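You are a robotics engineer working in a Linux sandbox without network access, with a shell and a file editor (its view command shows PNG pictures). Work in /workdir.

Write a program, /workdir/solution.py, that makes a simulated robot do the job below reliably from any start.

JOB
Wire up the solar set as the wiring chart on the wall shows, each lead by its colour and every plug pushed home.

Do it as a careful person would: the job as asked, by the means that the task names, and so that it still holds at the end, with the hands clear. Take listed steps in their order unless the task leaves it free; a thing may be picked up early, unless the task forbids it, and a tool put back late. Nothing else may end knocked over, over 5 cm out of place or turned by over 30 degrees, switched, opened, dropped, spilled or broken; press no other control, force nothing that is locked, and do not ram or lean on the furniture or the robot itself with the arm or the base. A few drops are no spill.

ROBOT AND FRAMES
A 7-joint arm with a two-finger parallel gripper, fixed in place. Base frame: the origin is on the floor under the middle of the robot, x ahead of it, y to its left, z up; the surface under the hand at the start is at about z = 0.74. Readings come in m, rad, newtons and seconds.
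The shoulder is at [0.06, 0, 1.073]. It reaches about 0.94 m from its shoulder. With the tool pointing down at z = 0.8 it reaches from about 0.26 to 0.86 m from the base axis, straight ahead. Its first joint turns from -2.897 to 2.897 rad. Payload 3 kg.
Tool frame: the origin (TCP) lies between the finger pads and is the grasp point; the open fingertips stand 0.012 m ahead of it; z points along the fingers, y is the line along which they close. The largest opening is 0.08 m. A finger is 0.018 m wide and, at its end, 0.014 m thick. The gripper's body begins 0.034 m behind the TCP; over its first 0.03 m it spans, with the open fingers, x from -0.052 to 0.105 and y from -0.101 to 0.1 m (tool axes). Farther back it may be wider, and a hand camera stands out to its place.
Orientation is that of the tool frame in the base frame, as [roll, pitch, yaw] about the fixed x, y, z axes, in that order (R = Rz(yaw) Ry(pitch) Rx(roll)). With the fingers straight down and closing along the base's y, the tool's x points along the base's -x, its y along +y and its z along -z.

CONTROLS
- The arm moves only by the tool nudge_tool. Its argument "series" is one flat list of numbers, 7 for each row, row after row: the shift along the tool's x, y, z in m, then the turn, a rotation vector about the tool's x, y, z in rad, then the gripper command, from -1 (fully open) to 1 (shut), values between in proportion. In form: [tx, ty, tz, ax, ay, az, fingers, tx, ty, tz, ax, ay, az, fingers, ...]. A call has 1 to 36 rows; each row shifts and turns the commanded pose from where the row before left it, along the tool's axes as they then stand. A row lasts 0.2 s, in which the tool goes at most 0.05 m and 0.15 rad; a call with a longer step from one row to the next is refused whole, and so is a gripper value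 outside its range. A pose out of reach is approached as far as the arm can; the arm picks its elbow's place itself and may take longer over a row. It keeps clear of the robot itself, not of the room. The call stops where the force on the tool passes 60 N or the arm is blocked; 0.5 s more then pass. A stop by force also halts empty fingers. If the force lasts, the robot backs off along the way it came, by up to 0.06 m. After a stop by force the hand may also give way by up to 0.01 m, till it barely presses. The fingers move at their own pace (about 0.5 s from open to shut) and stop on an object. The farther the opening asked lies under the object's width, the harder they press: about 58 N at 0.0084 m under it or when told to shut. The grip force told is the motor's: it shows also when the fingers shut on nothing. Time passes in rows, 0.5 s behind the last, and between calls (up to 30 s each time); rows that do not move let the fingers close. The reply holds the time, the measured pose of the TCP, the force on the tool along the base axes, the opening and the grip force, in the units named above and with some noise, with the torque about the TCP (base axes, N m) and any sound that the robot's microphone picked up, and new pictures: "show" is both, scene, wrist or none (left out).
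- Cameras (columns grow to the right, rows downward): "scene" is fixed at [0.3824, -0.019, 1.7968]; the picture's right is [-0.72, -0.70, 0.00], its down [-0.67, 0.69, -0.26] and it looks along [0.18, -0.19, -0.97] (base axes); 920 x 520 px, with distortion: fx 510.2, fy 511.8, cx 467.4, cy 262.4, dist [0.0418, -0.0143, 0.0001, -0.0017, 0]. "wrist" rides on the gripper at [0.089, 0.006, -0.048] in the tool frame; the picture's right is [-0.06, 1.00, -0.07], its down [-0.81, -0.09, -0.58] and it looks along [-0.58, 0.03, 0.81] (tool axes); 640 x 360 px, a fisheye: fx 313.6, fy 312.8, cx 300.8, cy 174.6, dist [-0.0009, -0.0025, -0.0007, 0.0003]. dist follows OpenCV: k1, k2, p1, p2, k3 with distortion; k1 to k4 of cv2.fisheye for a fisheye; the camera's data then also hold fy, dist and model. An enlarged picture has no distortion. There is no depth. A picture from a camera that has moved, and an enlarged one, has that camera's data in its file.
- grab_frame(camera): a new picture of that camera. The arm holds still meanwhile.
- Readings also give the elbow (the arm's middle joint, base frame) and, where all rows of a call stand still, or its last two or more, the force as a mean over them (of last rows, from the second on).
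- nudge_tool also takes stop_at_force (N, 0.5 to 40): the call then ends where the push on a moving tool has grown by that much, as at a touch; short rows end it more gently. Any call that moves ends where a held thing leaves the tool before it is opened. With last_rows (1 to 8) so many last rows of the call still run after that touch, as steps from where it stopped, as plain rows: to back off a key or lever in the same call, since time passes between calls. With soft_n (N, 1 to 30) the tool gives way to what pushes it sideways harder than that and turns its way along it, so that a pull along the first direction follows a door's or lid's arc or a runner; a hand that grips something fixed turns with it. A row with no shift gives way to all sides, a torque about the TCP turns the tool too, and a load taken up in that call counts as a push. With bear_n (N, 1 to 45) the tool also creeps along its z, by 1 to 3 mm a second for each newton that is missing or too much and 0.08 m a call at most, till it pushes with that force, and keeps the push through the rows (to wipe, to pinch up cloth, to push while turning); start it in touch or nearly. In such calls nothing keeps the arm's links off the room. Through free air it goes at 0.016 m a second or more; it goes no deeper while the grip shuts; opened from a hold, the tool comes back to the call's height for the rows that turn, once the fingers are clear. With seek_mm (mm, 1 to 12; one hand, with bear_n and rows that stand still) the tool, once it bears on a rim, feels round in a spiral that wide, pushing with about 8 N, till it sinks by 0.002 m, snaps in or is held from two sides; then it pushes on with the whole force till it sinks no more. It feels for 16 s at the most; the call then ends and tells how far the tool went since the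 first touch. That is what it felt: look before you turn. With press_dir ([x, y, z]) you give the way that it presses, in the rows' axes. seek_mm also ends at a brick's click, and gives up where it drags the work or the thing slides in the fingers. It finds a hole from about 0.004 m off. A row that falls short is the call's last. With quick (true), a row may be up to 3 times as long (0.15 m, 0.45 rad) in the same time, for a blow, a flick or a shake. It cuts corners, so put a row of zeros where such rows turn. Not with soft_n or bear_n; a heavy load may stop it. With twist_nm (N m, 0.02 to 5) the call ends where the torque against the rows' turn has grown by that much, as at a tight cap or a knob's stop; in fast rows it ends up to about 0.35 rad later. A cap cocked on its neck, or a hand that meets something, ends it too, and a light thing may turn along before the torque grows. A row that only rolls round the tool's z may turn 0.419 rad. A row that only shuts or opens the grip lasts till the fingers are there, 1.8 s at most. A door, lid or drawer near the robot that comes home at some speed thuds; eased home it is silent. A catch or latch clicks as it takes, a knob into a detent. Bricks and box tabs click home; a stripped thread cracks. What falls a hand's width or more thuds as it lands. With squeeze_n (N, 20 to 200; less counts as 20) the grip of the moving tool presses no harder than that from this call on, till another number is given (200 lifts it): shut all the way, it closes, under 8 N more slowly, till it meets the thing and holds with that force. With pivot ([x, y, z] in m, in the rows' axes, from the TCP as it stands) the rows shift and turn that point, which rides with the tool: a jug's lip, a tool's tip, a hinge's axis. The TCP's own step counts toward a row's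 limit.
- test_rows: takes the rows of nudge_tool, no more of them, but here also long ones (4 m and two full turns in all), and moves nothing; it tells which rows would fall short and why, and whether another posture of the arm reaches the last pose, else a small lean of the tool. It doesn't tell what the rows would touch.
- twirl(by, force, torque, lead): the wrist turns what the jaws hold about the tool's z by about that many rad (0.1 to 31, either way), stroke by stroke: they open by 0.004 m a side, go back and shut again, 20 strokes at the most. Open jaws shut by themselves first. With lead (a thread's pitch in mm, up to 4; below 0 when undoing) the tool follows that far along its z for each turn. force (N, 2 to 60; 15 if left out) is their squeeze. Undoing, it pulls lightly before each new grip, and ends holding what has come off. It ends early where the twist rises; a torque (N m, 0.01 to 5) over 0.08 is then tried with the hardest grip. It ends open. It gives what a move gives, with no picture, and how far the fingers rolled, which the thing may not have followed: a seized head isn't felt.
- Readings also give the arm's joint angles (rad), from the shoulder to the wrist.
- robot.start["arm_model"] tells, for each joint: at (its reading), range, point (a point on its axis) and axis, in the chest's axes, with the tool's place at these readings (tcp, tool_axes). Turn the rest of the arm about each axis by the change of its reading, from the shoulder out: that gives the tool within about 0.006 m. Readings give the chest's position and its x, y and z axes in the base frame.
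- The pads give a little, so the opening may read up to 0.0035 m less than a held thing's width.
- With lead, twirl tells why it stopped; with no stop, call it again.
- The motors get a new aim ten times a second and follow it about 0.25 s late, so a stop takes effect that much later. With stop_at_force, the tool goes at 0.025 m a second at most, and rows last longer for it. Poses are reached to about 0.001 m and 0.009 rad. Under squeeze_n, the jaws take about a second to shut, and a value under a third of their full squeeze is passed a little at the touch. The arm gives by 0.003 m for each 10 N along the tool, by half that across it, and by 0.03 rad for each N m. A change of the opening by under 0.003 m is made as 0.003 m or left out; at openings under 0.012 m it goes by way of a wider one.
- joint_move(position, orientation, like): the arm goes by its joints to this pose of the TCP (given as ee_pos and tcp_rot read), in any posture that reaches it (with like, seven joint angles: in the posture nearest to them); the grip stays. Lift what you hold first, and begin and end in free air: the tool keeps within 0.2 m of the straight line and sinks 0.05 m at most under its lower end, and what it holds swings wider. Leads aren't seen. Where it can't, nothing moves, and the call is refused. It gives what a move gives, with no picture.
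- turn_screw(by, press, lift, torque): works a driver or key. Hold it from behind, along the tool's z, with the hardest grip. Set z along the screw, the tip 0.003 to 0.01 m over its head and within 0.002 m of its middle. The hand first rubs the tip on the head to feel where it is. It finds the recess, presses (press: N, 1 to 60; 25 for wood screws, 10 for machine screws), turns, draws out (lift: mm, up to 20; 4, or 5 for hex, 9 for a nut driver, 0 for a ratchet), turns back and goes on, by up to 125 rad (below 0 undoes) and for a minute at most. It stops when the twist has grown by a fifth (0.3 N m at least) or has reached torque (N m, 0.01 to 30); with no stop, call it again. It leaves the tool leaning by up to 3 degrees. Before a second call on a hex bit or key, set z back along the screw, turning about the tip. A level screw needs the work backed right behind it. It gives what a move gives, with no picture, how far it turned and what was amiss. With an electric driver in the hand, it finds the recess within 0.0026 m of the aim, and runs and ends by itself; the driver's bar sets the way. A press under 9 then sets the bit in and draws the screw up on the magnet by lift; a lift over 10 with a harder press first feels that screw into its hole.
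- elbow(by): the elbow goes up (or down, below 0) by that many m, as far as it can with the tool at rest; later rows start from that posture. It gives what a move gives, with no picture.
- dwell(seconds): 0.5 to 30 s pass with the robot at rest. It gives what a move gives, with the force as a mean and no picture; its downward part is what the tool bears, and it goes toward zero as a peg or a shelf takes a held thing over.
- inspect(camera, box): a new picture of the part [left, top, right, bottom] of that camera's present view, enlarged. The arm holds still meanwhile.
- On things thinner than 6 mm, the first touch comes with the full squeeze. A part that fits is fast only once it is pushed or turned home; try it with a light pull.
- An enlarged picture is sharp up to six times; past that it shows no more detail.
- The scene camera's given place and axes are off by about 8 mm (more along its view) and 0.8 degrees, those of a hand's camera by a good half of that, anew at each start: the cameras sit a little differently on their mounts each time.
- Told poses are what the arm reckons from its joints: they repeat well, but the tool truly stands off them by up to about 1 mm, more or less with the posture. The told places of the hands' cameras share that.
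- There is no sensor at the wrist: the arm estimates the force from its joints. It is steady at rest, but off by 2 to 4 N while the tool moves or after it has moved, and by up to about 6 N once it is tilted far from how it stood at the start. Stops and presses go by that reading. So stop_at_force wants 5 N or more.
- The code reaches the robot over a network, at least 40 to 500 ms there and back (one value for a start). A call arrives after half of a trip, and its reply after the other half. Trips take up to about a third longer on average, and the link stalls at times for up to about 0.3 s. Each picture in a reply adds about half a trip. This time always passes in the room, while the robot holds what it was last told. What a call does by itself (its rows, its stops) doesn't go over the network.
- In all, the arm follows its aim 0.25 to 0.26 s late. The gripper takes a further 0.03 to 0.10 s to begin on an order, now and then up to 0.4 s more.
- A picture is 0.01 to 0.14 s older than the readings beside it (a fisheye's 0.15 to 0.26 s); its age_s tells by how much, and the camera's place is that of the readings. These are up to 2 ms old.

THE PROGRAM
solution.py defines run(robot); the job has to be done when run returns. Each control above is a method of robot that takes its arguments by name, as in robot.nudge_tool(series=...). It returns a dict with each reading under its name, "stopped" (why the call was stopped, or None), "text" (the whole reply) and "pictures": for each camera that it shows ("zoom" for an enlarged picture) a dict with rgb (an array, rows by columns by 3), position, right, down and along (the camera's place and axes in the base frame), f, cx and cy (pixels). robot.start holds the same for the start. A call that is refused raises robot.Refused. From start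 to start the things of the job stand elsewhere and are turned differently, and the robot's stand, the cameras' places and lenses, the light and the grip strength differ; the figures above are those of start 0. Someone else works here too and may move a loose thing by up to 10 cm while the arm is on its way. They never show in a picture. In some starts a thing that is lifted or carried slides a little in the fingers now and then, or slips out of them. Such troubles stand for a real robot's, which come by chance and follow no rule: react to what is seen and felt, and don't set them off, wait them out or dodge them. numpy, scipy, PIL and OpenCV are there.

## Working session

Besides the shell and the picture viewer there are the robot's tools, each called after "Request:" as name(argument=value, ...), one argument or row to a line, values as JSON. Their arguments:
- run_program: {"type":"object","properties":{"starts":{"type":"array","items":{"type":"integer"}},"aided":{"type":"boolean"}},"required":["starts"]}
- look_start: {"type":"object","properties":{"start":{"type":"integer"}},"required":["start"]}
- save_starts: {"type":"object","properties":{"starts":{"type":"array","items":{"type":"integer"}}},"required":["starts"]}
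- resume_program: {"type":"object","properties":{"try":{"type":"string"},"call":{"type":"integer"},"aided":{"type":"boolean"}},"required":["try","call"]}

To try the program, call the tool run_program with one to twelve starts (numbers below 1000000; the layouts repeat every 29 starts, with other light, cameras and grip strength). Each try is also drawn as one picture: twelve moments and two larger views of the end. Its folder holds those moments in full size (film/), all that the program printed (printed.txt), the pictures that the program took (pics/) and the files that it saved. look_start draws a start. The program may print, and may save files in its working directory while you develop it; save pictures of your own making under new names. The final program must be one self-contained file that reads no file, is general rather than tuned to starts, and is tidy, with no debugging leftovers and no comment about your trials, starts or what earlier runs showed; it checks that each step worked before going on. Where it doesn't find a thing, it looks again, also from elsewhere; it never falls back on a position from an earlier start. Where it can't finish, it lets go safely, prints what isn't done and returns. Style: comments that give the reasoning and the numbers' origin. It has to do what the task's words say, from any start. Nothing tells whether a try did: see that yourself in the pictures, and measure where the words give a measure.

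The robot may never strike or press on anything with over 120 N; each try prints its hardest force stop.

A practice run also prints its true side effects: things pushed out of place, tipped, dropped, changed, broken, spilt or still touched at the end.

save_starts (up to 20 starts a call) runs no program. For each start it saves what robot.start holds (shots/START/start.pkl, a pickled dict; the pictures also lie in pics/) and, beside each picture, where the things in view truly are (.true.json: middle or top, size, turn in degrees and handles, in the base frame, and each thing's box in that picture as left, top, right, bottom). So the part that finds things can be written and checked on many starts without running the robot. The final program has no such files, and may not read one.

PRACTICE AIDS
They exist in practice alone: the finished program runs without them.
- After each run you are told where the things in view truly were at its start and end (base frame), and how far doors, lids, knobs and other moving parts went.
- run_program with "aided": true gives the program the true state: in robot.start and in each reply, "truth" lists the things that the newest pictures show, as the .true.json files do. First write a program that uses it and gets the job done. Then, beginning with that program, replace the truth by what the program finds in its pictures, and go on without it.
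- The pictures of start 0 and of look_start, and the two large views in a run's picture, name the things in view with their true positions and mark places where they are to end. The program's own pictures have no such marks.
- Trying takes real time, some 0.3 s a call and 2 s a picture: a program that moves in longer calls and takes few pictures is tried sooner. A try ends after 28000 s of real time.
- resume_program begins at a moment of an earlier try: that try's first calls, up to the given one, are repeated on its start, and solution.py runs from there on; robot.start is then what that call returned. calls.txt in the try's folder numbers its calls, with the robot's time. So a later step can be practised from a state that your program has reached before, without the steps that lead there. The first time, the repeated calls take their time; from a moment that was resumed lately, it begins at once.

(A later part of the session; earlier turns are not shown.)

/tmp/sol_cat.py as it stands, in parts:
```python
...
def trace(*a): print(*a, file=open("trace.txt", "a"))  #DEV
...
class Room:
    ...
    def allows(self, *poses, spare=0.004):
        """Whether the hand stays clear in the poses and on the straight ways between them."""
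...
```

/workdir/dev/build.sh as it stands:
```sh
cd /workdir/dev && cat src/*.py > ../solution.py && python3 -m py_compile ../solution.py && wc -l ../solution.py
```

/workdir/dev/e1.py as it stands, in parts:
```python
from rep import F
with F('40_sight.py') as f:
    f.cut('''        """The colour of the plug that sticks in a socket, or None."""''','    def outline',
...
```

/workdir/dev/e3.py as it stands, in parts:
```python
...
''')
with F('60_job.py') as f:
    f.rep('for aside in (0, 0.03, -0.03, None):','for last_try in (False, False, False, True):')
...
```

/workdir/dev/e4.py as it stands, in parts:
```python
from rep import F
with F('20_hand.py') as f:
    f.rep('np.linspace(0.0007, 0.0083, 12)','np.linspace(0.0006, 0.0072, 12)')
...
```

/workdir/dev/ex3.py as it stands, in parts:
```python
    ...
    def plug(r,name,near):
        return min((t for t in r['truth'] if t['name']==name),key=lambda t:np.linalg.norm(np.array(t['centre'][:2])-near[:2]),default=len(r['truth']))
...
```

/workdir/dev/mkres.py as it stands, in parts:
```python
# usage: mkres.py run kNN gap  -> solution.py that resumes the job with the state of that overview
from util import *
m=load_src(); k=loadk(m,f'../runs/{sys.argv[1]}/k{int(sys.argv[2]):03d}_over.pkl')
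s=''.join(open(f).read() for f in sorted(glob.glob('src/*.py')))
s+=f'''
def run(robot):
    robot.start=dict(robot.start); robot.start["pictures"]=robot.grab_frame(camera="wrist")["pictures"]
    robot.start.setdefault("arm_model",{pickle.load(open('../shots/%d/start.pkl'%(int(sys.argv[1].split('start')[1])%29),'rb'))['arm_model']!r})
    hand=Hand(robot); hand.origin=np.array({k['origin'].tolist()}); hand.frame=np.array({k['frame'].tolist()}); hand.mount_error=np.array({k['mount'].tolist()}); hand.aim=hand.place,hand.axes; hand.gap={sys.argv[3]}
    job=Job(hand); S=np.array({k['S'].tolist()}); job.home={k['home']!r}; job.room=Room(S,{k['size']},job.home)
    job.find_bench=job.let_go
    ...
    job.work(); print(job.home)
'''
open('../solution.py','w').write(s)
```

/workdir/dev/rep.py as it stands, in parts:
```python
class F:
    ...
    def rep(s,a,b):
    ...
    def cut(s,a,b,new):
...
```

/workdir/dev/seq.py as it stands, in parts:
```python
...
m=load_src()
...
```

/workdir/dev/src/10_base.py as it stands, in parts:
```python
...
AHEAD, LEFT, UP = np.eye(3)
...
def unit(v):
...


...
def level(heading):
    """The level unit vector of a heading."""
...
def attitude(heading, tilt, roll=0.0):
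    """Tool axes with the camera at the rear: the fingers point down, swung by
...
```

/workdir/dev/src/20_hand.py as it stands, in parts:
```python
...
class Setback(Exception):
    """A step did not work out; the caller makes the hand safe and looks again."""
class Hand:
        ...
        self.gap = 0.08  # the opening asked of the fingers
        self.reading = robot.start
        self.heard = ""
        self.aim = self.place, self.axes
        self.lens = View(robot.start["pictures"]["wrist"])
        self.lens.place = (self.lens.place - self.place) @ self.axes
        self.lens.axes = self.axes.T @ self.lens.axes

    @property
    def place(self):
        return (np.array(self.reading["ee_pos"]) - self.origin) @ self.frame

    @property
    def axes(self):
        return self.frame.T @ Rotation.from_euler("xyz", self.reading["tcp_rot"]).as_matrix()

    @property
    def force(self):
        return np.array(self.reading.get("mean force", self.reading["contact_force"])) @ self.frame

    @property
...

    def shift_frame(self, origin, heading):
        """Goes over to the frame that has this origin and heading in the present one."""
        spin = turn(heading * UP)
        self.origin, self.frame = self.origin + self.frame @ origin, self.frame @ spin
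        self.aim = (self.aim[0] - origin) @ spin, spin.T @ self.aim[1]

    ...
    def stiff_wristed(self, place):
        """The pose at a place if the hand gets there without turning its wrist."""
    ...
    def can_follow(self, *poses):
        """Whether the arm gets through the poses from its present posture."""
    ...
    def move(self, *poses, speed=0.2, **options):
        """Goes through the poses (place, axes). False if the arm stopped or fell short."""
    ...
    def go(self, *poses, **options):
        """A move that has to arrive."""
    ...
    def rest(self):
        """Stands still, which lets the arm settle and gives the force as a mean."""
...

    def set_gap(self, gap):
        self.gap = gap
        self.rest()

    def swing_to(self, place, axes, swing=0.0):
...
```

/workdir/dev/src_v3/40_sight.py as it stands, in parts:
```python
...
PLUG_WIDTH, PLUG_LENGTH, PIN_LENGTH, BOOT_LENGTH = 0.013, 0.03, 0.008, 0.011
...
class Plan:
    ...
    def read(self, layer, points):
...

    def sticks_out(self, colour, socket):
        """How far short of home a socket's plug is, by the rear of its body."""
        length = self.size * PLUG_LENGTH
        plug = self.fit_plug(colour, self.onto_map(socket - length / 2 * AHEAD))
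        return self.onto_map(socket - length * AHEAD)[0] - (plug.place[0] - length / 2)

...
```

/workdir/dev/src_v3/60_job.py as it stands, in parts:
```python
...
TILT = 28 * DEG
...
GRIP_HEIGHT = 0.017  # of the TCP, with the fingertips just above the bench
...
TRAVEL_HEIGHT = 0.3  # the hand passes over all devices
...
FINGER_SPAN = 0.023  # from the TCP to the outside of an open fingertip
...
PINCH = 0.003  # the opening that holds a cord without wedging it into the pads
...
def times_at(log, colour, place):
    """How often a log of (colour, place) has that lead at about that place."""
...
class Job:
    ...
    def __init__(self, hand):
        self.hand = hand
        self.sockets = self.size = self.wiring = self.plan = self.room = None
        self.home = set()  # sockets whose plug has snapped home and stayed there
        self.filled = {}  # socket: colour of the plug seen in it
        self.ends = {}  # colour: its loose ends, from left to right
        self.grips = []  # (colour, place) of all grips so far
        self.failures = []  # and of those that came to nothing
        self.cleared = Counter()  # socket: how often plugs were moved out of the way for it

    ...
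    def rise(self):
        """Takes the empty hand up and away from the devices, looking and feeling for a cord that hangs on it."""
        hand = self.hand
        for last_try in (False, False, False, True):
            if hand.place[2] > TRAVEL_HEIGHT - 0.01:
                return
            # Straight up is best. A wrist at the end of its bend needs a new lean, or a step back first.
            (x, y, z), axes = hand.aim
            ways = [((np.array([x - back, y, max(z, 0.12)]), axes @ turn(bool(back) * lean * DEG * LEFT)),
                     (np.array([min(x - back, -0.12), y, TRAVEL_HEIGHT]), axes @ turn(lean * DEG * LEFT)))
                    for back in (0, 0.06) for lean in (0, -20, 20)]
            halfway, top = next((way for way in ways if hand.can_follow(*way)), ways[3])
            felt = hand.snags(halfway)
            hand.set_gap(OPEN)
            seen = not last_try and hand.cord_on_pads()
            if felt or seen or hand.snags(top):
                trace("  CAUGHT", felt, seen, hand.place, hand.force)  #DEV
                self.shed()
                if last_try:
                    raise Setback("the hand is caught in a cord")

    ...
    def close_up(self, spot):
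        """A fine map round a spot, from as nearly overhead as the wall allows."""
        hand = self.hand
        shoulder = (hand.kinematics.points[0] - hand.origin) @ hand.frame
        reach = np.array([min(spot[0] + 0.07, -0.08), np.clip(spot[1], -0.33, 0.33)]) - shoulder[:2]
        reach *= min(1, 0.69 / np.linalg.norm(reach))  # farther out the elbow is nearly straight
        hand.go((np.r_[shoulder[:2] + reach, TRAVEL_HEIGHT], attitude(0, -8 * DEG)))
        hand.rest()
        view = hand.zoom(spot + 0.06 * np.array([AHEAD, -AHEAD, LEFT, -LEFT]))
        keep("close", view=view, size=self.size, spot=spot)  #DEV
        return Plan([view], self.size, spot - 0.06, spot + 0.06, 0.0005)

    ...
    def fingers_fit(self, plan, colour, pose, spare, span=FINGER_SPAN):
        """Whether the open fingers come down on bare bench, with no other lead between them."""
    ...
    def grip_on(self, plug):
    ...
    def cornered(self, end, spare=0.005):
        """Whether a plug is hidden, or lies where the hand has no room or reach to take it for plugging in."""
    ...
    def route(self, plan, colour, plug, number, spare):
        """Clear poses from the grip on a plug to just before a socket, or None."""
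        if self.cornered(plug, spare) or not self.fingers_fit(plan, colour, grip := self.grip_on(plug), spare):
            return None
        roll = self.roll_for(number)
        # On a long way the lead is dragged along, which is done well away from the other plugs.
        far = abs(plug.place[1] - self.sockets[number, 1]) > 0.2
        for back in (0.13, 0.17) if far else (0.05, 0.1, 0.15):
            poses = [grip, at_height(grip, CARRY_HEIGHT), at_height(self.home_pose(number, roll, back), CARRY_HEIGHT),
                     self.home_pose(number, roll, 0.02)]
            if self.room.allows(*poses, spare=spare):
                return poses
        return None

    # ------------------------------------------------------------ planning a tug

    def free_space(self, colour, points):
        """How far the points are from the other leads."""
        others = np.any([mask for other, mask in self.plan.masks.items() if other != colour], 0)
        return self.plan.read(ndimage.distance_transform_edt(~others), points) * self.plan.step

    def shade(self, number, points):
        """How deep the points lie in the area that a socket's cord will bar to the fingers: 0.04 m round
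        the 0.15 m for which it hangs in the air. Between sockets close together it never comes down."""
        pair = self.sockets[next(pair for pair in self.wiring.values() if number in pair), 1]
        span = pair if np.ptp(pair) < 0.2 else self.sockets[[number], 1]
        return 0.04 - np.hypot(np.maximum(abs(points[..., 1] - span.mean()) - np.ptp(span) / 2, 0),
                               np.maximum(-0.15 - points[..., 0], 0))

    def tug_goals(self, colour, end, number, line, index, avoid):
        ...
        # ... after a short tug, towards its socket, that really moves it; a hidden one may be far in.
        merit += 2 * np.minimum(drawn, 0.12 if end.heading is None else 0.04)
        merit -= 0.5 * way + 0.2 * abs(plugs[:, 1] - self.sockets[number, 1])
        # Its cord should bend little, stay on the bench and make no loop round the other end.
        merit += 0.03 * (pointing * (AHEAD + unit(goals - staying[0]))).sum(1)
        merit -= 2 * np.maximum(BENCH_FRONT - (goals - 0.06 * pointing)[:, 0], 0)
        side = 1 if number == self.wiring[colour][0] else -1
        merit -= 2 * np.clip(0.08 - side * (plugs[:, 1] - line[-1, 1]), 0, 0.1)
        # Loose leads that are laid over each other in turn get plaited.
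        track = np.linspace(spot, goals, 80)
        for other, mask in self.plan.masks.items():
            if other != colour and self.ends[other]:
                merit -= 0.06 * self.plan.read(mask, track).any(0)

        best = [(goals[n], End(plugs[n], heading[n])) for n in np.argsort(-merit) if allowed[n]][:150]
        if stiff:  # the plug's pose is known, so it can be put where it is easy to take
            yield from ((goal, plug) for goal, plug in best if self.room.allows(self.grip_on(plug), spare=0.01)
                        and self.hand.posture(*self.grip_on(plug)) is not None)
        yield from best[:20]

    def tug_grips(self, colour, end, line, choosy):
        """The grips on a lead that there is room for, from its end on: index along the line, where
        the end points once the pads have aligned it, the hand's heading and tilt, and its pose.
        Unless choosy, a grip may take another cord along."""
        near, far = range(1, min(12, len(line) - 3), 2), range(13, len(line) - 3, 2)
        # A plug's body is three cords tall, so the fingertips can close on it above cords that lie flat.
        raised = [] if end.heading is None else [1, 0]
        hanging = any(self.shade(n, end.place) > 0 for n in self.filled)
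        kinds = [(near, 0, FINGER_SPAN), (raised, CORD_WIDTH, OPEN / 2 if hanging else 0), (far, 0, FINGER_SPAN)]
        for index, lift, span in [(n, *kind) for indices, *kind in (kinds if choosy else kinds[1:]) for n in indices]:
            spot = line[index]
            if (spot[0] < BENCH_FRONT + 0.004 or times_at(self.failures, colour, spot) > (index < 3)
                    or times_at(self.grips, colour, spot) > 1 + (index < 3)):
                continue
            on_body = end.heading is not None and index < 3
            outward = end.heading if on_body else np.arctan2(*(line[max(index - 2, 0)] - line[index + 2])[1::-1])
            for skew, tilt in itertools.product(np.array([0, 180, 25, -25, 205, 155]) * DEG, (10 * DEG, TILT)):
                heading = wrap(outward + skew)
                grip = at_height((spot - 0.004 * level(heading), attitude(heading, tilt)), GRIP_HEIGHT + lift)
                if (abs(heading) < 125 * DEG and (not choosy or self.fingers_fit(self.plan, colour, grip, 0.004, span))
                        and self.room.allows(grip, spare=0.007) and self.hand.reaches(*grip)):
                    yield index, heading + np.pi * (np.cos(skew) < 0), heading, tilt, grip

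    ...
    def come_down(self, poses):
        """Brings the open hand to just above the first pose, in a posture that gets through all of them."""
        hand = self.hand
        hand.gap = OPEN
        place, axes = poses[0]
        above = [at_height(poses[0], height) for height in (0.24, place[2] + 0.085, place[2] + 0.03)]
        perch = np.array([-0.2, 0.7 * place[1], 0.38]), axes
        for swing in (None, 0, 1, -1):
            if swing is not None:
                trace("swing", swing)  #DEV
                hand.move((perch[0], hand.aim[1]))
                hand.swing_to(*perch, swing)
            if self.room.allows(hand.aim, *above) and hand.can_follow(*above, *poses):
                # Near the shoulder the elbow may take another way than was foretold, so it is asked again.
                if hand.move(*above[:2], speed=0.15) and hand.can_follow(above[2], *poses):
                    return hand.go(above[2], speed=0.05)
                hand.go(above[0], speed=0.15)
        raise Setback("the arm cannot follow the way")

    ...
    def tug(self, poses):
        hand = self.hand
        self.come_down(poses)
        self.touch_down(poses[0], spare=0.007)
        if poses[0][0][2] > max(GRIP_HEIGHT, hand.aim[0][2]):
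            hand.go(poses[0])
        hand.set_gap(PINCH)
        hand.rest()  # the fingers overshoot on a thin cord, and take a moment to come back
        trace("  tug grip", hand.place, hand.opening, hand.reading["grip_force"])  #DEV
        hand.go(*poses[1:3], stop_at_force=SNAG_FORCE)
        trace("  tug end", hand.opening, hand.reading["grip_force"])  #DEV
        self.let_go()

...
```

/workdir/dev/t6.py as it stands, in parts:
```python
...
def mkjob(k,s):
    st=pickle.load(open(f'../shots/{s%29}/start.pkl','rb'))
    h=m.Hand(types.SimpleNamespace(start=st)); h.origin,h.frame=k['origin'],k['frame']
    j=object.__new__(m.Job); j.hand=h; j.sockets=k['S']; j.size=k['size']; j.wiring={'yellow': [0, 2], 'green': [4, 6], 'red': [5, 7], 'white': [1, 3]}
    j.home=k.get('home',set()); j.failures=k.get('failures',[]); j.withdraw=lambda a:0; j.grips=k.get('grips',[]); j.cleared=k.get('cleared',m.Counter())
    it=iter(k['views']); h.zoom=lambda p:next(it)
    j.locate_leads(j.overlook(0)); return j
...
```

```bash
cd /workdir/dev; cat > e.py <<'E'
from rep import F
with F('20_hand.py') as f:
    f.rep('''    def shift_frame(self''','''    @property
    def shoulder(self):
        return (self.kinematics.points[0] - self.origin) @ self.frame

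    def shift_frame(self''')
    f.rep('''    def set_gap(self, gap):
        self.gap = gap
        self.rest()
''','''    def set_gap(self, gap, gently=False):
        self.gap = gap
        self.move(self.aim, self.aim, squeeze_n=20 if gently else 200)  # the least limit there is, or none
''')
with F('40_sight.py') as f:
    f.rep('''    def sticks_out(self''','''    def covered(self, colour, plug):
        """Whether another lead lies across a plug's nose, and would be carried along. It has to show
        on both sides, as the shiny pin may pass for white."""
        nose = plug.place + 0.005 * UP + np.linspace(0, self.size * (PLUG_LENGTH / 2 + PIN_LENGTH) * level(plug.heading), 24)
        aside = 0.004 * level(plug.heading + np.pi / 2)
        return any(self.read(mask, nose + aside).any() and self.read(mask, nose - aside).any()
                   for other, mask in self.masks.items() if other != colour)

    def sticks_out(self''')
with F('60_job.py') as f:
    f.rep('''        self.cleared = Counter()''','''        self.awkward = []  # places where the arm could not follow
        self.cleared = Counter()''')
    f.cut('''            # Straight up is best.''','''            felt = hand.snags''','''            # Straight up is best. A wrist at the end of its bend is left as it is, and an arm that
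            # would meet the robot's own stand makes for the middle of the bench.
            (x, y, z), axes = hand.aim
            low, high, inwards = np.array([[x, y, max(z, 0.12)], [min(x, -0.12), y, TRAVEL_HEIGHT], [-0.16, y / 2, TRAVEL_HEIGHT]])
            ways = list(itertools.product([(low, axes), hand.stiff_wristed(low)],
                                          [(high, axes), hand.stiff_wristed(high), hand.stiff_wristed(inwards)]))
            halfway, top = next((way for way in ways if hand.can_follow(*way)), ways[-1])
''')
    f.rep('''        shoulder = (hand.kinematics.points[0] - hand.origin) @ hand.frame
        reach = np.array([min(spot[0] + 0.07, -0.08), np.clip(spot[1], -0.33, 0.33)]) - shoulder[:2]
''','''        reach = np.array([min(spot[0] + 0.07, -0.08), np.clip(spot[1], -0.33, 0.33)]) - hand.shoulder[:2]
''')
    f.rep('np.r_[shoulder[:2] + reach','np.r_[hand.shoulder[:2] + reach')
    f.rep('''        if self.cornered(plug, spare) or not self.fingers_fit(plan, colour, grip := self.grip_on(plug), spare):
            return None
''','''        if self.cornered(plug, spare) or plan.covered(colour, plug):
            return None
        grip = self.grip_on(plug)
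        if not self.fingers_fit(plan, colour, grip, spare):
            return None
''')
    f.rep('''        # Loose leads that are laid over each other in turn get plaited.
        track = np.linspace(spot, goals, 80)
        for other, mask in self.plan.masks.items():
            if other != colour and self.ends[other]:
                merit -= 0.06 * self.plan.read(mask, track).any(0)
''','''        # Loose leads that are laid over each other in turn get plaited, and their plugs should stay bare.
        track, trail = np.linspace(spot, goals, 80), np.linspace(staying[0], goals, 30)
        for other, mask in self.plan.masks.items():
            if other != colour and self.ends[other]:
                merit -= 0.06 * self.plan.read(mask, track).any(0)
                apart = np.min([np.linalg.norm(trail - plug.place, axis=2) for plug in self.ends[other]], (0, 1))
                merit -= 5 * np.maximum(0.03 - apart, 0)
        # Within about 0.5 m of the shoulder the wrist runs out of bend.
        for centre, radius in [(self.hand.shoulder, 0.5), *((place, 0.07) for place in self.awkward)]:
            merit -= 2 * np.maximum(radius - np.linalg.norm((goals - centre)[:, :2], axis=1), 0)
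''')
    f.rep('''        near, far = range(1, min(12, len(line) - 3), 2), range(13, len(line) - 3, 2)
''','''        # Taken behind its boot, a plug droops, so that a cord on its nose slides off.
        first = 7 if end.heading is not None and self.plan.covered(colour, end) else 1
        near, far = range(first, min(12, len(line) - 3), 2), range(13, len(line) - 3, 2)
''')
    f.rep('''                    return poses
        return None

    # ------------------------------------------------------------ choosing''','''                    return poses
        return self.rake_route(colour, line)

    def rake_route(self, colour, line):
        """Poses that draw back a cord which runs along the devices, nearer than the hand's half width,
        and so cannot be gripped: the fingertips come down beyond it and slide over the bench. Or None."""
        routes = []
        for before, spot, after in zip(line, line[2:], line[4:]):
            start, goal = ((np.array([x, spot[1], GRIP_HEIGHT]), attitude(0, TILT)) for x in (spot[0] + 0.025, -0.17))
            free = self.free_space(colour, np.linspace(start[0], goal[0], 30)).min()
            if (spot[0] > -0.12 and abs(unit(after - before)[0]) < 0.6 and free > FINGER_SPAN
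                    and not times_at(self.grips, colour, start[0]) and self.room.allows(start, goal)):
                routes.append((free, [start, start, goal]))
        if routes: trace("tug", colour, "index R", max(routes, key=lambda route: route[0])[1][0][0])  #DEV
        return max(routes, key=lambda route: route[0])[1] if routes else None

    # ------------------------------------------------------------ choosing''')
    f.rep('''        raise Setback("the arm cannot follow the way")''','''        self.awkward += [place, poses[-1][0]]
        raise Setback("the arm cannot follow the way")''')
    f.rep('''            hand.go(poses[0])
        hand.set_gap(PINCH)''','''            hand.go(poses[0], speed=0.015)
        hand.set_gap(PINCH, gently=True)''')
E
python3 e.py; sed -i 's/j.withdraw=lambda a:0;/j.withdraw=lambda a:0; j.awkward=[];/' t6.py; python3 t6.py 024_start149:15 024_start149:21 024_start149:25 024_start149:31 024_start149:43 024_start146:27 024_start157:49 024_start171:41
```

```text
== k0 t=0 Y....... out [0] y(-163,12,-2,0.06) g(-49,294,26,0.15) g(-23,70,7,0.07) r(-129,-98,27,0.09) r(-139,-400,34,0.13) w(-238,-30,-4,0.07) w(-175,-191,-8,0.11)
tug green end [-0.024  0.07 ] index 3 spot [-0.039  0.069] goal [-0.11 -0.01] [ 11.  11.  28. -81.] avoid [2, 5, 7, 1]
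clear
   -> 024_start149:15 ('green', 'tug', '') 0.1

== k0 t=0 Y.Y..... out [1, 1] g(-50,167,38,0.08) g(-97,-144,-61,0.08) r(-132,-95,30,0.16) r(-139,-400,34,0.14) w(-238,-29,-4,0.07) w(-175,-192,-8,0.11)
tug red end [-0.133 -0.095] index 7 spot [-0.162 -0.113] goal [-0.2 -0.1] [29. 29. 10.  6.] avoid []
   -> 024_start149:21 ('red', 'tug', '') 0.1

== k0 t=0 Y.Y..R.. out [1, 1, 0] g(-23,175,42,0.09) g(13,-115,-43,0.05) r(-143,-398,0,0.14) w(-238,-29,-3,0.07) w(-163,-187,-9,0.10)
tug red end [-0.144 -0.399] index 13 spot [-0.208 -0.393] goal [-0.23 -0.28] [-44. -44.  28. -10.] avoid []
   -> 024_start149:25 ('red', 'tug', '') 0.1

== k0 t=0 Y.Y..R.R out [1, 1, 1, 0] g(-23,175,42,0.10) g(13,-115,-43,0.05) w(-238,-29,-3,0.07) w(-164,-187,-7,0.10)
tug green index R [-0.0471  0.1288  0.017 ]
   -> 024_start149:31 ('green', 'tug', '') 1.0

== k0 t=0 YWYW.R.R out [0, 2, 1, 5, 1, 0] g(-23,174,42,0.12) g(13,-115,-43,0.05)
   -> 024_start149:43 None 1.7

== k0 t=0 ..Y..R.R out [2, 1, 1] y(-153,378,0,0.13) g(-31,295,-24,0.14) g(-120,128,-27,0.16) w(-115,-128,-8,0.08) w(-152,-269,2,0.10)
tug yellow end [-0.154  0.379] index 5 spot [-0.179  0.379] goal [-0.185  0.34 ] [ 28.  28.  10. -28.] avoid []
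   -> 024_start146:27 ('yellow', 'tug', '') 0.1Traceback (most recent call last):
  File "/workdir/dev/t6.py", line 15, in <module>
    r,n=a.split(':'); k=loadk(m,f'../runs/{r}/k{int(n):03d}_over.pkl')
                        ~~~~~^^^^^^^^^^^^^^^^^^^^^^^^^^^^^^^^^^^^^^^^^
  File "/workdir/dev/util.py", line 21, in loadk
    def loadk(m,f): return {k:unpack(m,v) for k,v in pickle.load(open(f,'rb')).items()}
                                                                 ~~~~^^^^^^^^
FileNotFoundError: [Errno 2] No such file or directory: '../runs/024_start157/k049_over.pkl'
```

View /workdir/tmp/m.jpg

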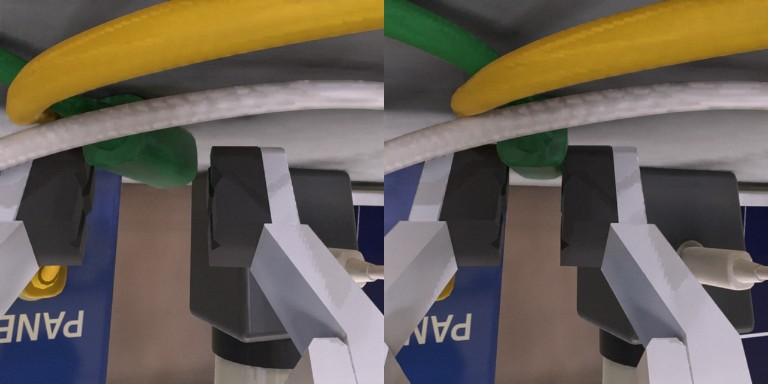

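```bash
cd /workdir/dev; cat > e.py <<'E'
from rep import F
with F('60_job.py') as f:
    f.rep('''                routes.append((free, [start, start, goal]))''','''                routes.append((free - 0.3 * abs(spot[1] - self.sockets[number, 1]), [start, start, goal]))''')
    f.rep('return self.rake_route(colour, line)','return self.rake_route(colour, number, line)')
    f.rep('def rake_route(self, colour, line)','def rake_route(self, colour, number, line)')
E
python3 e.py; python3 t6.py 024_start149:31; grep "== k31" ../runs/024_start149/trace.txt; awk '$2>370 && $2<410' ../runs/024_start149/calls.txt | tr '\n' ';'; python3 mkres.py 024_start149 31 0.024
```

```text
== k0 t=0 Y.Y..R.R out [1, 1, 1, 0] g(-23,175,42,0.10) g(13,-115,-43,0.05) w(-238,-29,-3,0.07) w(-164,-187,-7,0.10)
tug green index R [-0.0471  0.1288  0.017 ]
   -> 024_start149:31 ('green', 'tug', '') 1.0
== k31 t=403 Y.Y..R.R out [1, 1, 1, 0] g(-23,175,42,0.10) g(13,-115,-43,0.05) w(-238,-29,-3,0.07) w(-164,-187,-7,0.10)
234 370.9 s nudge_tool;235 371.8 s nudge_tool;236 372.6 s nudge_tool;237 373.8 s nudge_tool;238 374.9 s nudge_tool;239 376.1 s nudge_tool;240 377.2 s nudge_tool;241 378.4 s nudge_tool;242 379.5 s nudge_tool;243 380.7 s nudge_tool;244 381.9 s nudge_tool;245 383.0 s nudge_tool;246 384.2 s nudge_tool;247 385.3 s nudge_tool;248 386.3 s nudge_tool;249 387.4 s nudge_tool;250 387.5 s test_rows;251 390.8 s nudge_tool;252 391.8 s nudge_tool;253 391.8 s inspect;254 400.5 s nudge_tool;255 402.5 s joint_move;256 403.4 s nudge_tool;257 403.5 s inspect;258 403.7 s inspect;259 403.8 s inspect;260 406.6 s nudge_tool;261 407.6 s nudge_tool;262 407.6 s inspect;263 407.9 s test_rows;
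```

Request:
resume_program(
  try="024_start149",
  call=256,
)

```text
start 149: the program ran to its end; ended at 850 s after 271 calls; force stops 0; side effects: none; picture: runs/033_start149/film.png
truly, at the start (base frame, m): yellow lead middle [0.409, -0.024, 0.72]; yellow plug middle [0.49, 0.154, 0.752], turned -79.0 degrees; yellow plug middle [0.551, -0.158, 0.752], turned -80.0 degrees; red lead middle [0.498, -0.465, 0.739]; red plug middle [0.62, -0.569, 0.752], turned -48.0 degrees; red plug middle [0.596, -0.268, 0.752], turned -55.0 degrees; white lead middle [0.446, -0.304, 0.743]; white plug middle [0.481, -0.211, 0.752], turned -87.0 degrees; white plug middle [0.561, -0.366, 0.752], turned -91.0 degrees; green lead middle [0.589, -0.004, 0.748]; green plug middle [0.684, -0.089, 0.751], turned -77.0 degrees; green plug middle [0.634, 0.13, 0.751], turned -59.0 degrees
truly, at the end (base frame, m): yellow lead middle [0.553, 0.021, 0.759]; yellow plug middle [0.664, 0.17, 0.785], turned -83.0 degrees; yellow plug middle [0.693, -0.092, 0.785], turned -83.0 degrees; red lead middle [0.596, -0.353, 0.759]; red plug middle [0.737, -0.486, 0.785], turned -83.0 degrees; red plug middle [0.707, -0.223, 0.784], turned -84.0 degrees; white lead middle [0.61, -0.075, 0.773]; white plug middle [0.681, 0.016, 0.785], turned -84.0 degrees; white plug middle [0.699, -0.136, 0.785], turned -82.0 degrees; green lead middle [0.626, -0.261, 0.772]; green plug middle [0.72, -0.332, 0.785], turned -84.0 degrees; green plug middle [0.703, -0.18, 0.785], turned -84.0 degrees
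{0, 1, 2, 3, 4, 5, 6, 7}
```

```bash
cd /workdir/dev; sh build.sh; python3 summ.py 033; grep "tug grip" ../runs/033*/trace.txt; python3 seq.py 033_start149
```

```text
1339 ../solution.py
149 t=849 YWYWGRGR [1, 4, 1, 4, 0, 1, -1, 0] 
       TgR Tg27 Tg9 g6'13 Tg9 g4'12 w1'15 Tw9(STOP k21) w3'15
  tug grip [-0.0465  0.1278  0.0195] 0.0035 0.1
  tug grip [-0.1061 -0.0117  0.0166] 0.0035 3.1
  tug grip [-0.1703 -0.0271  0.015 ] 0.0038 5.0
  tug grip [-0.1653  0.0388  0.0152] 0.0038 3.2
  tug grip [-0.17   -0.0299  0.0152] 0.0038 2.9
```

View /workdir/tmp/m.jpg

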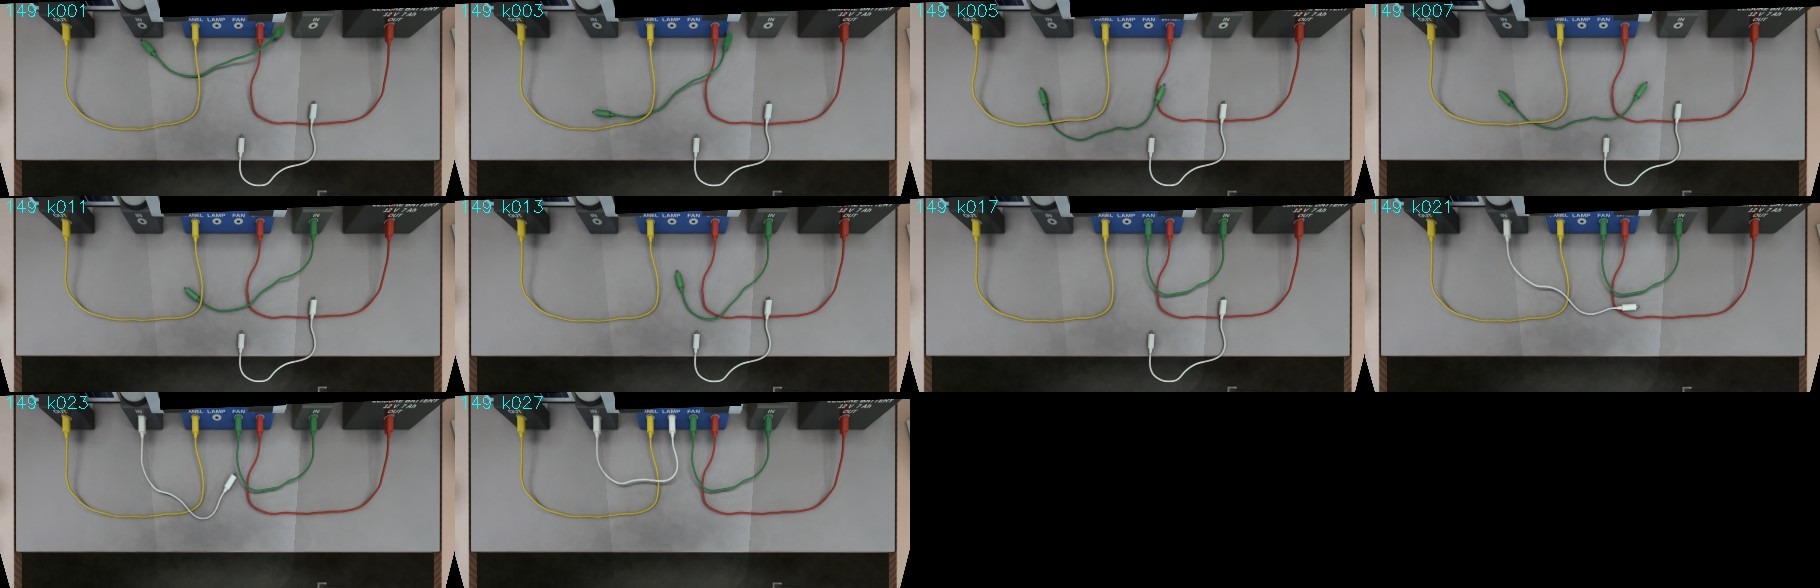

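Request:
run_program(
  starts=[175,176,177,178,179,180,185,189,191,192,199,202],
)

```text
start 175: the program ran to its end; ended at 1185 s after 617 calls; force stops 0; side effects: none; picture: runs/034_start175/film.png
truly, at the start (base frame, m): yellow lead middle [0.024, 0.398, 0.745]; yellow plug middle [-0.159, 0.473, 0.75], turned -2.0 degrees; yellow plug middle [0.173, 0.544, 0.75], turned 31.0 degrees; red lead middle [0.387, 0.449, 0.746]; red plug middle [0.552, 0.568, 0.75], turned -1.0 degrees; red plug middle [0.227, 0.576, 0.75], turned -2.0 degrees; white lead middle [0.372, 0.408, 0.748]; white plug middle [0.291, 0.515, 0.75], turned 0.0 degrees; white plug middle [0.485, 0.464, 0.75], turned -19.0 degrees; green lead middle [0.001, 0.471, 0.746]; green plug middle [0.122, 0.492, 0.75], turned -21.0 degrees; green plug middle [-0.081, 0.598, 0.75], turned 3.0 degrees
truly, at the end (base frame, m): yellow lead middle [0.023, 0.486, 0.756]; yellow plug middle [-0.115, 0.612, 0.784], turned 1.0 degrees; yellow plug middle [0.147, 0.619, 0.784], turned 2.0 degrees; red lead middle [0.407, 0.496, 0.757]; red plug middle [0.545, 0.627, 0.784], turned 1.0 degrees; red plug middle [0.283, 0.622, 0.784], turned 1.0 degrees; white lead middle [0.118, 0.531, 0.767]; white plug middle [0.04, 0.616, 0.784], turned 1.0 degrees; white plug middle [0.192, 0.619, 0.784], turned 1.0 degrees; green lead middle [0.315, 0.535, 0.77]; green plug middle [0.39, 0.625, 0.784], turned 1.0 degrees; green plug middle [0.237, 0.621, 0.784], turned 1.0 degrees
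All eight plugs are home.

start 176: the program ran to its end; ended at 1050 s after 556 calls; force stops 0; side effects: none; picture: runs/034_start176/film.png
truly, at the start (base frame, m): yellow lead middle [0.407, 0.408, 0.743]; yellow plug middle [0.236, 0.607, 0.747], turned 27.0 degrees; yellow plug middle [0.532, 0.412, 0.747], turned 27.0 degrees; red lead middle [0.624, 0.179, 0.743]; red plug middle [0.804, 0.109, 0.747], turned -75.0 degrees; red plug middle [0.673, 0.359, 0.747], turned -66.0 degrees; white lead middle [0.62, 0.158, 0.746]; white plug middle [0.587, 0.26, 0.747], turned -41.0 degrees; white plug middle [0.751, 0.189, 0.747], turned -44.0 degrees; green lead middle [0.43, 0.48, 0.744]; green plug middle [0.546, 0.479, 0.747], turned -36.0 degrees; green plug middle [0.41, 0.613, 0.747], turned -24.0 degrees
truly, at the end (base frame, m): yellow lead middle [0.436, 0.485, 0.754]; yellow plug middle [0.443, 0.67, 0.778], turned -49.0 degrees; yellow plug middle [0.619, 0.466, 0.778], turned -48.0 degrees; red lead middle [0.693, 0.194, 0.753]; red plug middle [0.879, 0.174, 0.778], turned -48.0 degrees; red plug middle [0.699, 0.375, 0.777], turned -49.0 degrees; white lead middle [0.533, 0.435, 0.765]; white plug middle [0.543, 0.551, 0.778], turned -48.0 degrees; white plug middle [0.646, 0.436, 0.778], turned -48.0 degrees; green lead middle [0.66, 0.292, 0.765]; green plug middle [0.776, 0.29, 0.778], turned -48.0 degrees; green plug middle [0.673, 0.405, 0.778], turned -49.0 degrees
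All eight plugs are home.

start 177: the program ran to its end; ended at 1004 s after 523 calls; force stops 0; side effects: none; picture: runs/034_start177/film.png
truly, at the start (base frame, m): yellow lead middle [0.365, 0.381, 0.75]; yellow plug middle [0.235, 0.611, 0.754], turned 5.0 degrees; yellow plug middle [0.534, 0.342, 0.754], turned 5.0 degrees; red lead middle [0.507, 0.294, 0.749]; red plug middle [0.715, 0.187, 0.754], turned -90.0 degrees; red plug middle [0.529, 0.492, 0.754], turned -61.0 degrees; white lead middle [0.687, 0.147, 0.751]; white plug middle [0.639, 0.244, 0.754], turned -22.0 degrees; white plug middle [0.753, 0.225, 0.754], turned 12.0 degrees; green lead middle [0.357, 0.512, 0.753]; green plug middle [0.457, 0.558, 0.754], turned -27.0 degrees; green plug middle [0.352, 0.616, 0.754], turned -59.0 degrees
truly, at the end (base frame, m): yellow lead middle [0.349, 0.49, 0.761]; yellow plug middle [0.342, 0.673, 0.789], turned -43.0 degrees; yellow plug middle [0.536, 0.499, 0.789], turned -42.0 degrees; red lead middle [0.644, 0.222, 0.763]; red plug middle [0.829, 0.228, 0.789], turned -43.0 degrees; red plug middle [0.638, 0.405, 0.789], turned -43.0 degrees; white lead middle [0.454, 0.454, 0.774]; white plug middle [0.457, 0.569, 0.789], turned -43.0 degrees; white plug middle [0.57, 0.467, 0.789], turned -42.0 degrees; green lead middle [0.608, 0.313, 0.779]; green plug middle [0.715, 0.333, 0.789], turned -43.0 degrees; green plug middle [0.604, 0.436, 0.789], turned -42.0 degrees
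All eight plugs are home.

start 178: the program ran to its end; ended at 824 s after 462 calls; force stops 0; side effects: none; picture: runs/034_start178/film.png
truly, at the start (base frame, m): yellow lead middle [0.409, -0.024, 0.72]; yellow plug middle [0.49, 0.154, 0.752], turned -79.0 degrees; yellow plug middle [0.551, -0.158, 0.752], turned -80.0 degrees; red lead middle [0.498, -0.465, 0.739]; red plug middle [0.619, -0.569, 0.752], turned -47.0 degrees; red plug middle [0.596, -0.267, 0.752], turned -55.0 degrees; white lead middle [0.445, -0.303, 0.743]; white plug middle [0.48, -0.216, 0.752], turned -92.0 degrees; white plug middle [0.562, -0.367, 0.752], turned -93.0 degrees; green lead middle [0.588, -0.004, 0.748]; green plug middle [0.683, -0.089, 0.751], turned -77.0 degrees; green plug middle [0.632, 0.132, 0.751], turned -57.0 degrees
truly, at the end (base frame, m): yellow lead middle [0.552, 0.024, 0.759]; yellow plug middle [0.664, 0.171, 0.785], turned -84.0 degrees; yellow plug middle [0.694, -0.092, 0.785], turned -84.0 degrees; red lead middle [0.595, -0.36, 0.759]; red plug middle [0.735, -0.486, 0.785], turned -83.0 degrees; red plug middle [0.708, -0.223, 0.785], turned -84.0 degrees; white lead middle [0.61, -0.073, 0.773]; white plug middle [0.682, 0.016, 0.785], turned -84.0 degrees; white plug middle [0.699, -0.136, 0.785], turned -84.0 degrees; green lead middle [0.626, -0.265, 0.77]; green plug middle [0.719, -0.332, 0.785], turned -83.0 degrees; green plug middle [0.702, -0.18, 0.785], turned -84.0 degrees
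All eight plugs are home.

start 179: the program ran to its end; ended at 768 s after 443 calls; force stops 0; side effects: none; picture: runs/034_start179/film.png
truly, at the start (base frame, m): yellow lead middle [0.52, 0.113, 0.747]; yellow plug middle [0.597, 0.285, 0.751], turned -90.0 degrees; yellow plug middle [0.667, -0.015, 0.751], turned -65.0 degrees; red lead middle [0.609, -0.225, 0.747]; red plug middle [0.721, -0.391, 0.751], turned -97.0 degrees; red plug middle [0.748, -0.078, 0.751], turned -86.0 degrees; white lead middle [0.668, -0.271, 0.748]; white plug middle [0.709, -0.144, 0.751], turned -62.0 degrees; white plug middle [0.774, -0.331, 0.751], turned -67.0 degrees; green lead middle [0.645, 0.147, 0.748]; green plug middle [0.685, 0.025, 0.751], turned -101.0 degrees; green plug middle [0.754, 0.234, 0.751], turned -95.0 degrees
truly, at the end (base frame, m): yellow lead middle [0.618, 0.125, 0.759]; yellow plug middle [0.731, 0.276, 0.785], turned -84.0 degrees; yellow plug middle [0.756, 0.013, 0.784], turned -84.0 degrees; red lead middle [0.656, -0.248, 0.758]; red plug middle [0.795, -0.38, 0.785], turned -85.0 degrees; red plug middle [0.769, -0.117, 0.784], turned -85.0 degrees; white lead middle [0.667, 0.038, 0.771]; white plug middle [0.746, 0.122, 0.784], turned -85.0 degrees; white plug middle [0.761, -0.03, 0.786], turned -84.0 degrees; green lead middle [0.687, -0.156, 0.769]; green plug middle [0.78, -0.227, 0.785], turned -84.0 degrees; green plug middle [0.765, -0.074, 0.785], turned -85.0 degrees
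All eight plugs are home.

start 180: the program ran to its end; ended at 1574 s after 837 calls; force stops 0; side effects: none; picture: runs/034_start180/film.png
truly, at the start (base frame, m): yellow lead middle [0.4, 0.327, 0.739]; yellow plug middle [0.315, 0.492, 0.743], turned -44.0 degrees; yellow plug middle [0.629, 0.331, 0.743], turned -43.0 degrees; red lead middle [0.739, 0.086, 0.739]; red plug middle [0.91, 0.031, 0.743], turned 1.0 degrees; red plug middle [0.684, 0.315, 0.743], turned -29.0 degrees; white lead middle [0.693, 0.159, 0.74]; white plug middle [0.725, 0.264, 0.743], turned -87.0 degrees; white plug middle [0.813, 0.07, 0.743], turned -99.0 degrees; green lead middle [0.446, 0.375, 0.74]; green plug middle [0.565, 0.415, 0.743], turned -31.0 degrees; green plug middle [0.434, 0.468, 0.743], turned -50.0 degrees
truly, at the end (base frame, m): yellow lead middle [0.433, 0.402, 0.75]; yellow plug middle [0.423, 0.589, 0.775], turned -44.0 degrees; yellow plug middle [0.614, 0.402, 0.775], turned -43.0 degrees; red lead middle [0.776, 0.141, 0.758]; red plug middle [0.897, 0.131, 0.775], turned -41.0 degrees; red plug middle [0.704, 0.316, 0.775], turned -44.0 degrees; white lead middle [0.527, 0.369, 0.758]; white plug middle [0.533, 0.48, 0.775], turned -44.0 degrees; white plug middle [0.644, 0.373, 0.775], turned -44.0 degrees; green lead middle [0.667, 0.233, 0.761]; green plug middle [0.786, 0.238, 0.775], turned -44.0 degrees; green plug middle [0.674, 0.344, 0.775], turned -45.0 degrees
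All eight plugs are home.

start 185: the program ran to its end; ended at 1286 s after 629 calls; force stops 0; side effects: none; picture: runs/034_start185/film.png
truly, at the start (base frame, m): yellow lead middle [0.352, 0.464, 0.748]; yellow plug middle [0.327, 0.6, 0.752], turned -89.0 degrees; yellow plug middle [0.596, 0.361, 0.752], turned -107.0 degrees; red lead middle [0.634, 0.21, 0.749]; red plug middle [0.838, 0.074, 0.752], turned -83.0 degrees; red plug middle [0.617, 0.398, 0.752], turned -101.0 degrees; white lead middle [0.705, 0.174, 0.748]; white plug middle [0.757, 0.29, 0.752], turned -67.0 degrees; white plug middle [0.803, 0.136, 0.752], turned -58.0 degrees; green lead middle [0.447, 0.416, 0.748]; green plug middle [0.517, 0.459, 0.752], turned 17.0 degrees; green plug middle [0.385, 0.542, 0.752], turned -5.0 degrees
truly, at the end (base frame, m): yellow lead middle [0.449, 0.443, 0.76]; yellow plug middle [0.447, 0.63, 0.788], turned -47.0 degrees; yellow plug middle [0.626, 0.444, 0.787], turned -47.0 degrees; red lead middle [0.717, 0.152, 0.759]; red plug middle [0.899, 0.15, 0.787], turned -47.0 degrees; red plug middle [0.723, 0.339, 0.787], turned -48.0 degrees; white lead middle [0.546, 0.403, 0.772]; white plug middle [0.555, 0.519, 0.787], turned -47.0 degrees; white plug middle [0.658, 0.409, 0.788], turned -47.0 degrees; green lead middle [0.677, 0.258, 0.773]; green plug middle [0.793, 0.262, 0.787], turned -47.0 degrees; green plug middle [0.691, 0.374, 0.788], turned -47.0 degrees
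All eight plugs are home.

start 189: the program ran to its end; ended at 948 s after 541 calls; force stops 0; side effects: none; picture: runs/034_start189/film.png
truly, at the start (base frame, m): yellow lead middle [0.091, 0.461, 0.749]; yellow plug middle [-0.09, 0.541, 0.753], turned 17.0 degrees; yellow plug middle [0.228, 0.629, 0.753], turned 1.0 degrees; red lead middle [0.545, 0.447, 0.75]; red plug middle [0.681, 0.59, 0.753], turned 35.0 degrees; red plug middle [0.277, 0.445, 0.753], turned 76.0 degrees; white lead middle [0.409, 0.523, 0.75]; white plug middle [0.344, 0.609, 0.753], turned -22.0 degrees; white plug middle [0.516, 0.598, 0.753], turned -15.0 degrees; green lead middle [0.073, 0.526, 0.75]; green plug middle [0.064, 0.613, 0.753], turned 70.0 degrees; green plug middle [-0.04, 0.551, 0.753], turned 29.0 degrees
truly, at the end (base frame, m): yellow lead middle [0.061, 0.542, 0.76]; yellow plug middle [-0.068, 0.676, 0.786], turned -2.0 degrees; yellow plug middle [0.198, 0.665, 0.786], turned -2.0 degrees; red lead middle [0.44, 0.529, 0.76]; red plug middle [0.592, 0.65, 0.785], turned -1.0 degrees; red plug middle [0.326, 0.661, 0.786], turned -2.0 degrees; white lead middle [0.16, 0.58, 0.772]; white plug middle [0.087, 0.668, 0.786], turned -3.0 degrees; white plug middle [0.241, 0.663, 0.787], turned -2.0 degrees; green lead middle [0.36, 0.574, 0.771]; green plug middle [0.437, 0.657, 0.786], turned -2.0 degrees; green plug middle [0.283, 0.662, 0.785], turned -2.0 degrees
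All eight plugs are home.

start 191: the program ran to its end; ended at 1057 s after 601 calls; force stops 0; side effects: none; picture: runs/034_start191/film.png
truly, at the start (base frame, m): 
truly, at the end (base frame, m): yellow lead middle [0.329, 0.439, 0.759]; yellow plug middle [0.331, 0.618, 0.782], turned -45.0 degrees; yellow plug middle [0.518, 0.43, 0.782], turned -45.0 degrees; red lead middle [0.607, 0.159, 0.756]; red plug middle [0.795, 0.149, 0.781], turned -46.0 degrees; red plug middle [0.608, 0.338, 0.782], turned -47.0 degrees; white lead middle [0.425, 0.405, 0.767]; white plug middle [0.44, 0.508, 0.782], turned -46.0 degrees; white plug middle [0.547, 0.398, 0.782], turned -45.0 degrees; green lead middle [0.569, 0.254, 0.767]; green plug middle [0.685, 0.258, 0.782], turned -45.0 degrees; green plug middle [0.578, 0.368, 0.782], turned -46.0 degrees
All eight plugs are home.

start 192: the program ran to its end; ended at 2609 s after 1309 calls; force stops 0; side effects: none; picture: runs/034_start192/film.png
truly, at the start (base frame, m): yellow lead middle [0.636, 0.387, 0.744]; yellow plug middle [0.5, 0.447, 0.748], turned -42.0 degrees; yellow plug middle [0.815, 0.356, 0.748], turned 9.0 degrees; red lead middle [0.586, 0.034, 0.74]; red plug middle [0.755, -0.043, 0.748], turned -44.0 degrees; red plug middle [0.549, 0.287, 0.748], turned -16.0 degrees; white lead middle [0.569, 0.196, 0.745]; white plug middle [0.64, 0.314, 0.748], turned -74.0 degrees; white plug middle [0.655, 0.131, 0.748], turned -88.0 degrees; green lead middle [0.396, 0.351, 0.745]; green plug middle [0.499, 0.295, 0.748], turned -58.0 degrees; green plug middle [0.435, 0.482, 0.748], turned -56.0 degrees; camping cup middle [0.097, 0.564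, 0.779], turned -45.0 degrees; camping cup middle [0.175, 0.644, 0.779], turned -32.0 degrees; camping cup middle [-0.057, 0.483, 0.779], turned -94.0 degrees; camping bowl middle [0.274, 0.684, 0.767], turned -81.0 degrees
truly, at the end (base frame, m): yellow lead middle [0.482, 0.42, 0.76]; yellow plug middle [0.428, 0.559, 0.78], turned -46.0 degrees; yellow plug middle [0.611, 0.365, 0.781], turned -46.0 degrees; red lead middle [0.693, 0.094, 0.755]; red plug middle [0.881, 0.079, 0.78], turned -46.0 degrees; red plug middle [0.699, 0.273, 0.78], turned -47.0 degrees; white lead middle [0.538, 0.321, 0.765]; white plug middle [0.533, 0.445, 0.78], turned -47.0 degrees; white plug middle [0.64, 0.334, 0.78], turned -45.0 degrees; green lead middle [0.66, 0.187, 0.767]; green plug middle [0.775, 0.192, 0.78], turned -46.0 degrees; green plug middle [0.669, 0.303, 0.781], turned -46.0 degrees
All eight plugs are home.

start 199: the program ran to its end; ended at 1554 s after 930 calls; force stops 0; side effects: none; picture: runs/034_start199/film.png
truly, at the start (base frame, m): yellow lead middle [0.26, 0.572, 0.741]; yellow plug middle [0.012, 0.704, 0.745], turned 51.0 degrees; yellow plug middle [0.528, 0.581, 0.745], turned -40.0 degrees; red lead middle [0.537, 0.111, 0.741]; red plug middle [0.745, 0.11, 0.745], turned -30.0 degrees; red plug middle [0.43, 0.312, 0.745], turned -35.0 degrees; white lead middle [0.539, 0.134, 0.741]; white plug middle [0.518, 0.239, 0.745], turned -48.0 degrees; white plug middle [0.665, 0.158, 0.745], turned -29.0 degrees; green lead middle [0.277, 0.32, 0.741]; green plug middle [0.412, 0.317, 0.745], turned -49.0 degrees; green plug middle [0.268, 0.425, 0.745], turned -69.0 degrees
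truly, at the end (base frame, m): yellow lead middle [0.253, 0.473, 0.755]; yellow plug middle [0.264, 0.645, 0.78], turned -41.0 degrees; yellow plug middle [0.461, 0.473, 0.78], turned -41.0 degrees; red lead middle [0.576, 0.194, 0.752]; red plug middle [0.759, 0.208, 0.779], turned -41.0 degrees; red plug middle [0.564, 0.382, 0.779], turned -42.0 degrees; white lead middle [0.383, 0.426, 0.766]; white plug middle [0.381, 0.544, 0.78], turned -42.0 degrees; white plug middle [0.496, 0.443, 0.78], turned -40.0 degrees; green lead middle [0.53, 0.295, 0.765]; green plug middle [0.643, 0.312, 0.78], turned -41.0 degrees; green plug middle [0.529, 0.413, 0.78], turned -42.0 degrees
All eight plugs are home.

start 202: the program ran to its end; ended at 987 s after 541 calls; force stops 0; side effects: none; picture: runs/034_start202/film.png
truly, at the start (base frame, m): yellow lead middle [0.322, 0.414, 0.74]; yellow plug middle [0.304, 0.601, 0.744], turned -61.0 degrees; yellow plug middle [0.526, 0.362, 0.744], turned -50.0 degrees; red lead middle [0.699, 0.252, 0.742]; red plug middle [0.848, 0.121, 0.744], turned -61.0 degrees; red plug middle [0.81, 0.42, 0.744], turned -81.0 degrees; white lead middle [0.631, 0.189, 0.74]; white plug middle [0.692, 0.309, 0.744], turned -81.0 degrees; white plug middle [0.72, 0.118, 0.744], turned -69.0 degrees; green lead middle [0.372, 0.411, 0.74]; green plug middle [0.494, 0.439, 0.744], turned -25.0 degrees; green plug middle [0.298, 0.531, 0.744], turned -5.0 degrees
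truly, at the end (base frame, m): yellow lead middle [0.375, 0.445, 0.75]; yellow plug middle [0.365, 0.633, 0.774], turned -45.0 degrees; yellow plug middle [0.555, 0.443, 0.775], turned -44.0 degrees; red lead middle [0.627, 0.19, 0.75]; red plug middle [0.833, 0.168, 0.774], turned -44.0 degrees; red plug middle [0.641, 0.356, 0.774], turned -46.0 degrees; white lead middle [0.471, 0.405, 0.76]; white plug middle [0.474, 0.523, 0.774], turned -45.0 degrees; white plug middle [0.583, 0.413, 0.775], turned -45.0 degrees; green lead middle [0.607, 0.271, 0.763]; green plug middle [0.723, 0.277, 0.774], turned -45.0 degrees; green plug middle [0.612, 0.386, 0.775], turned -46.0 degrees
All eight plugs are home.
```

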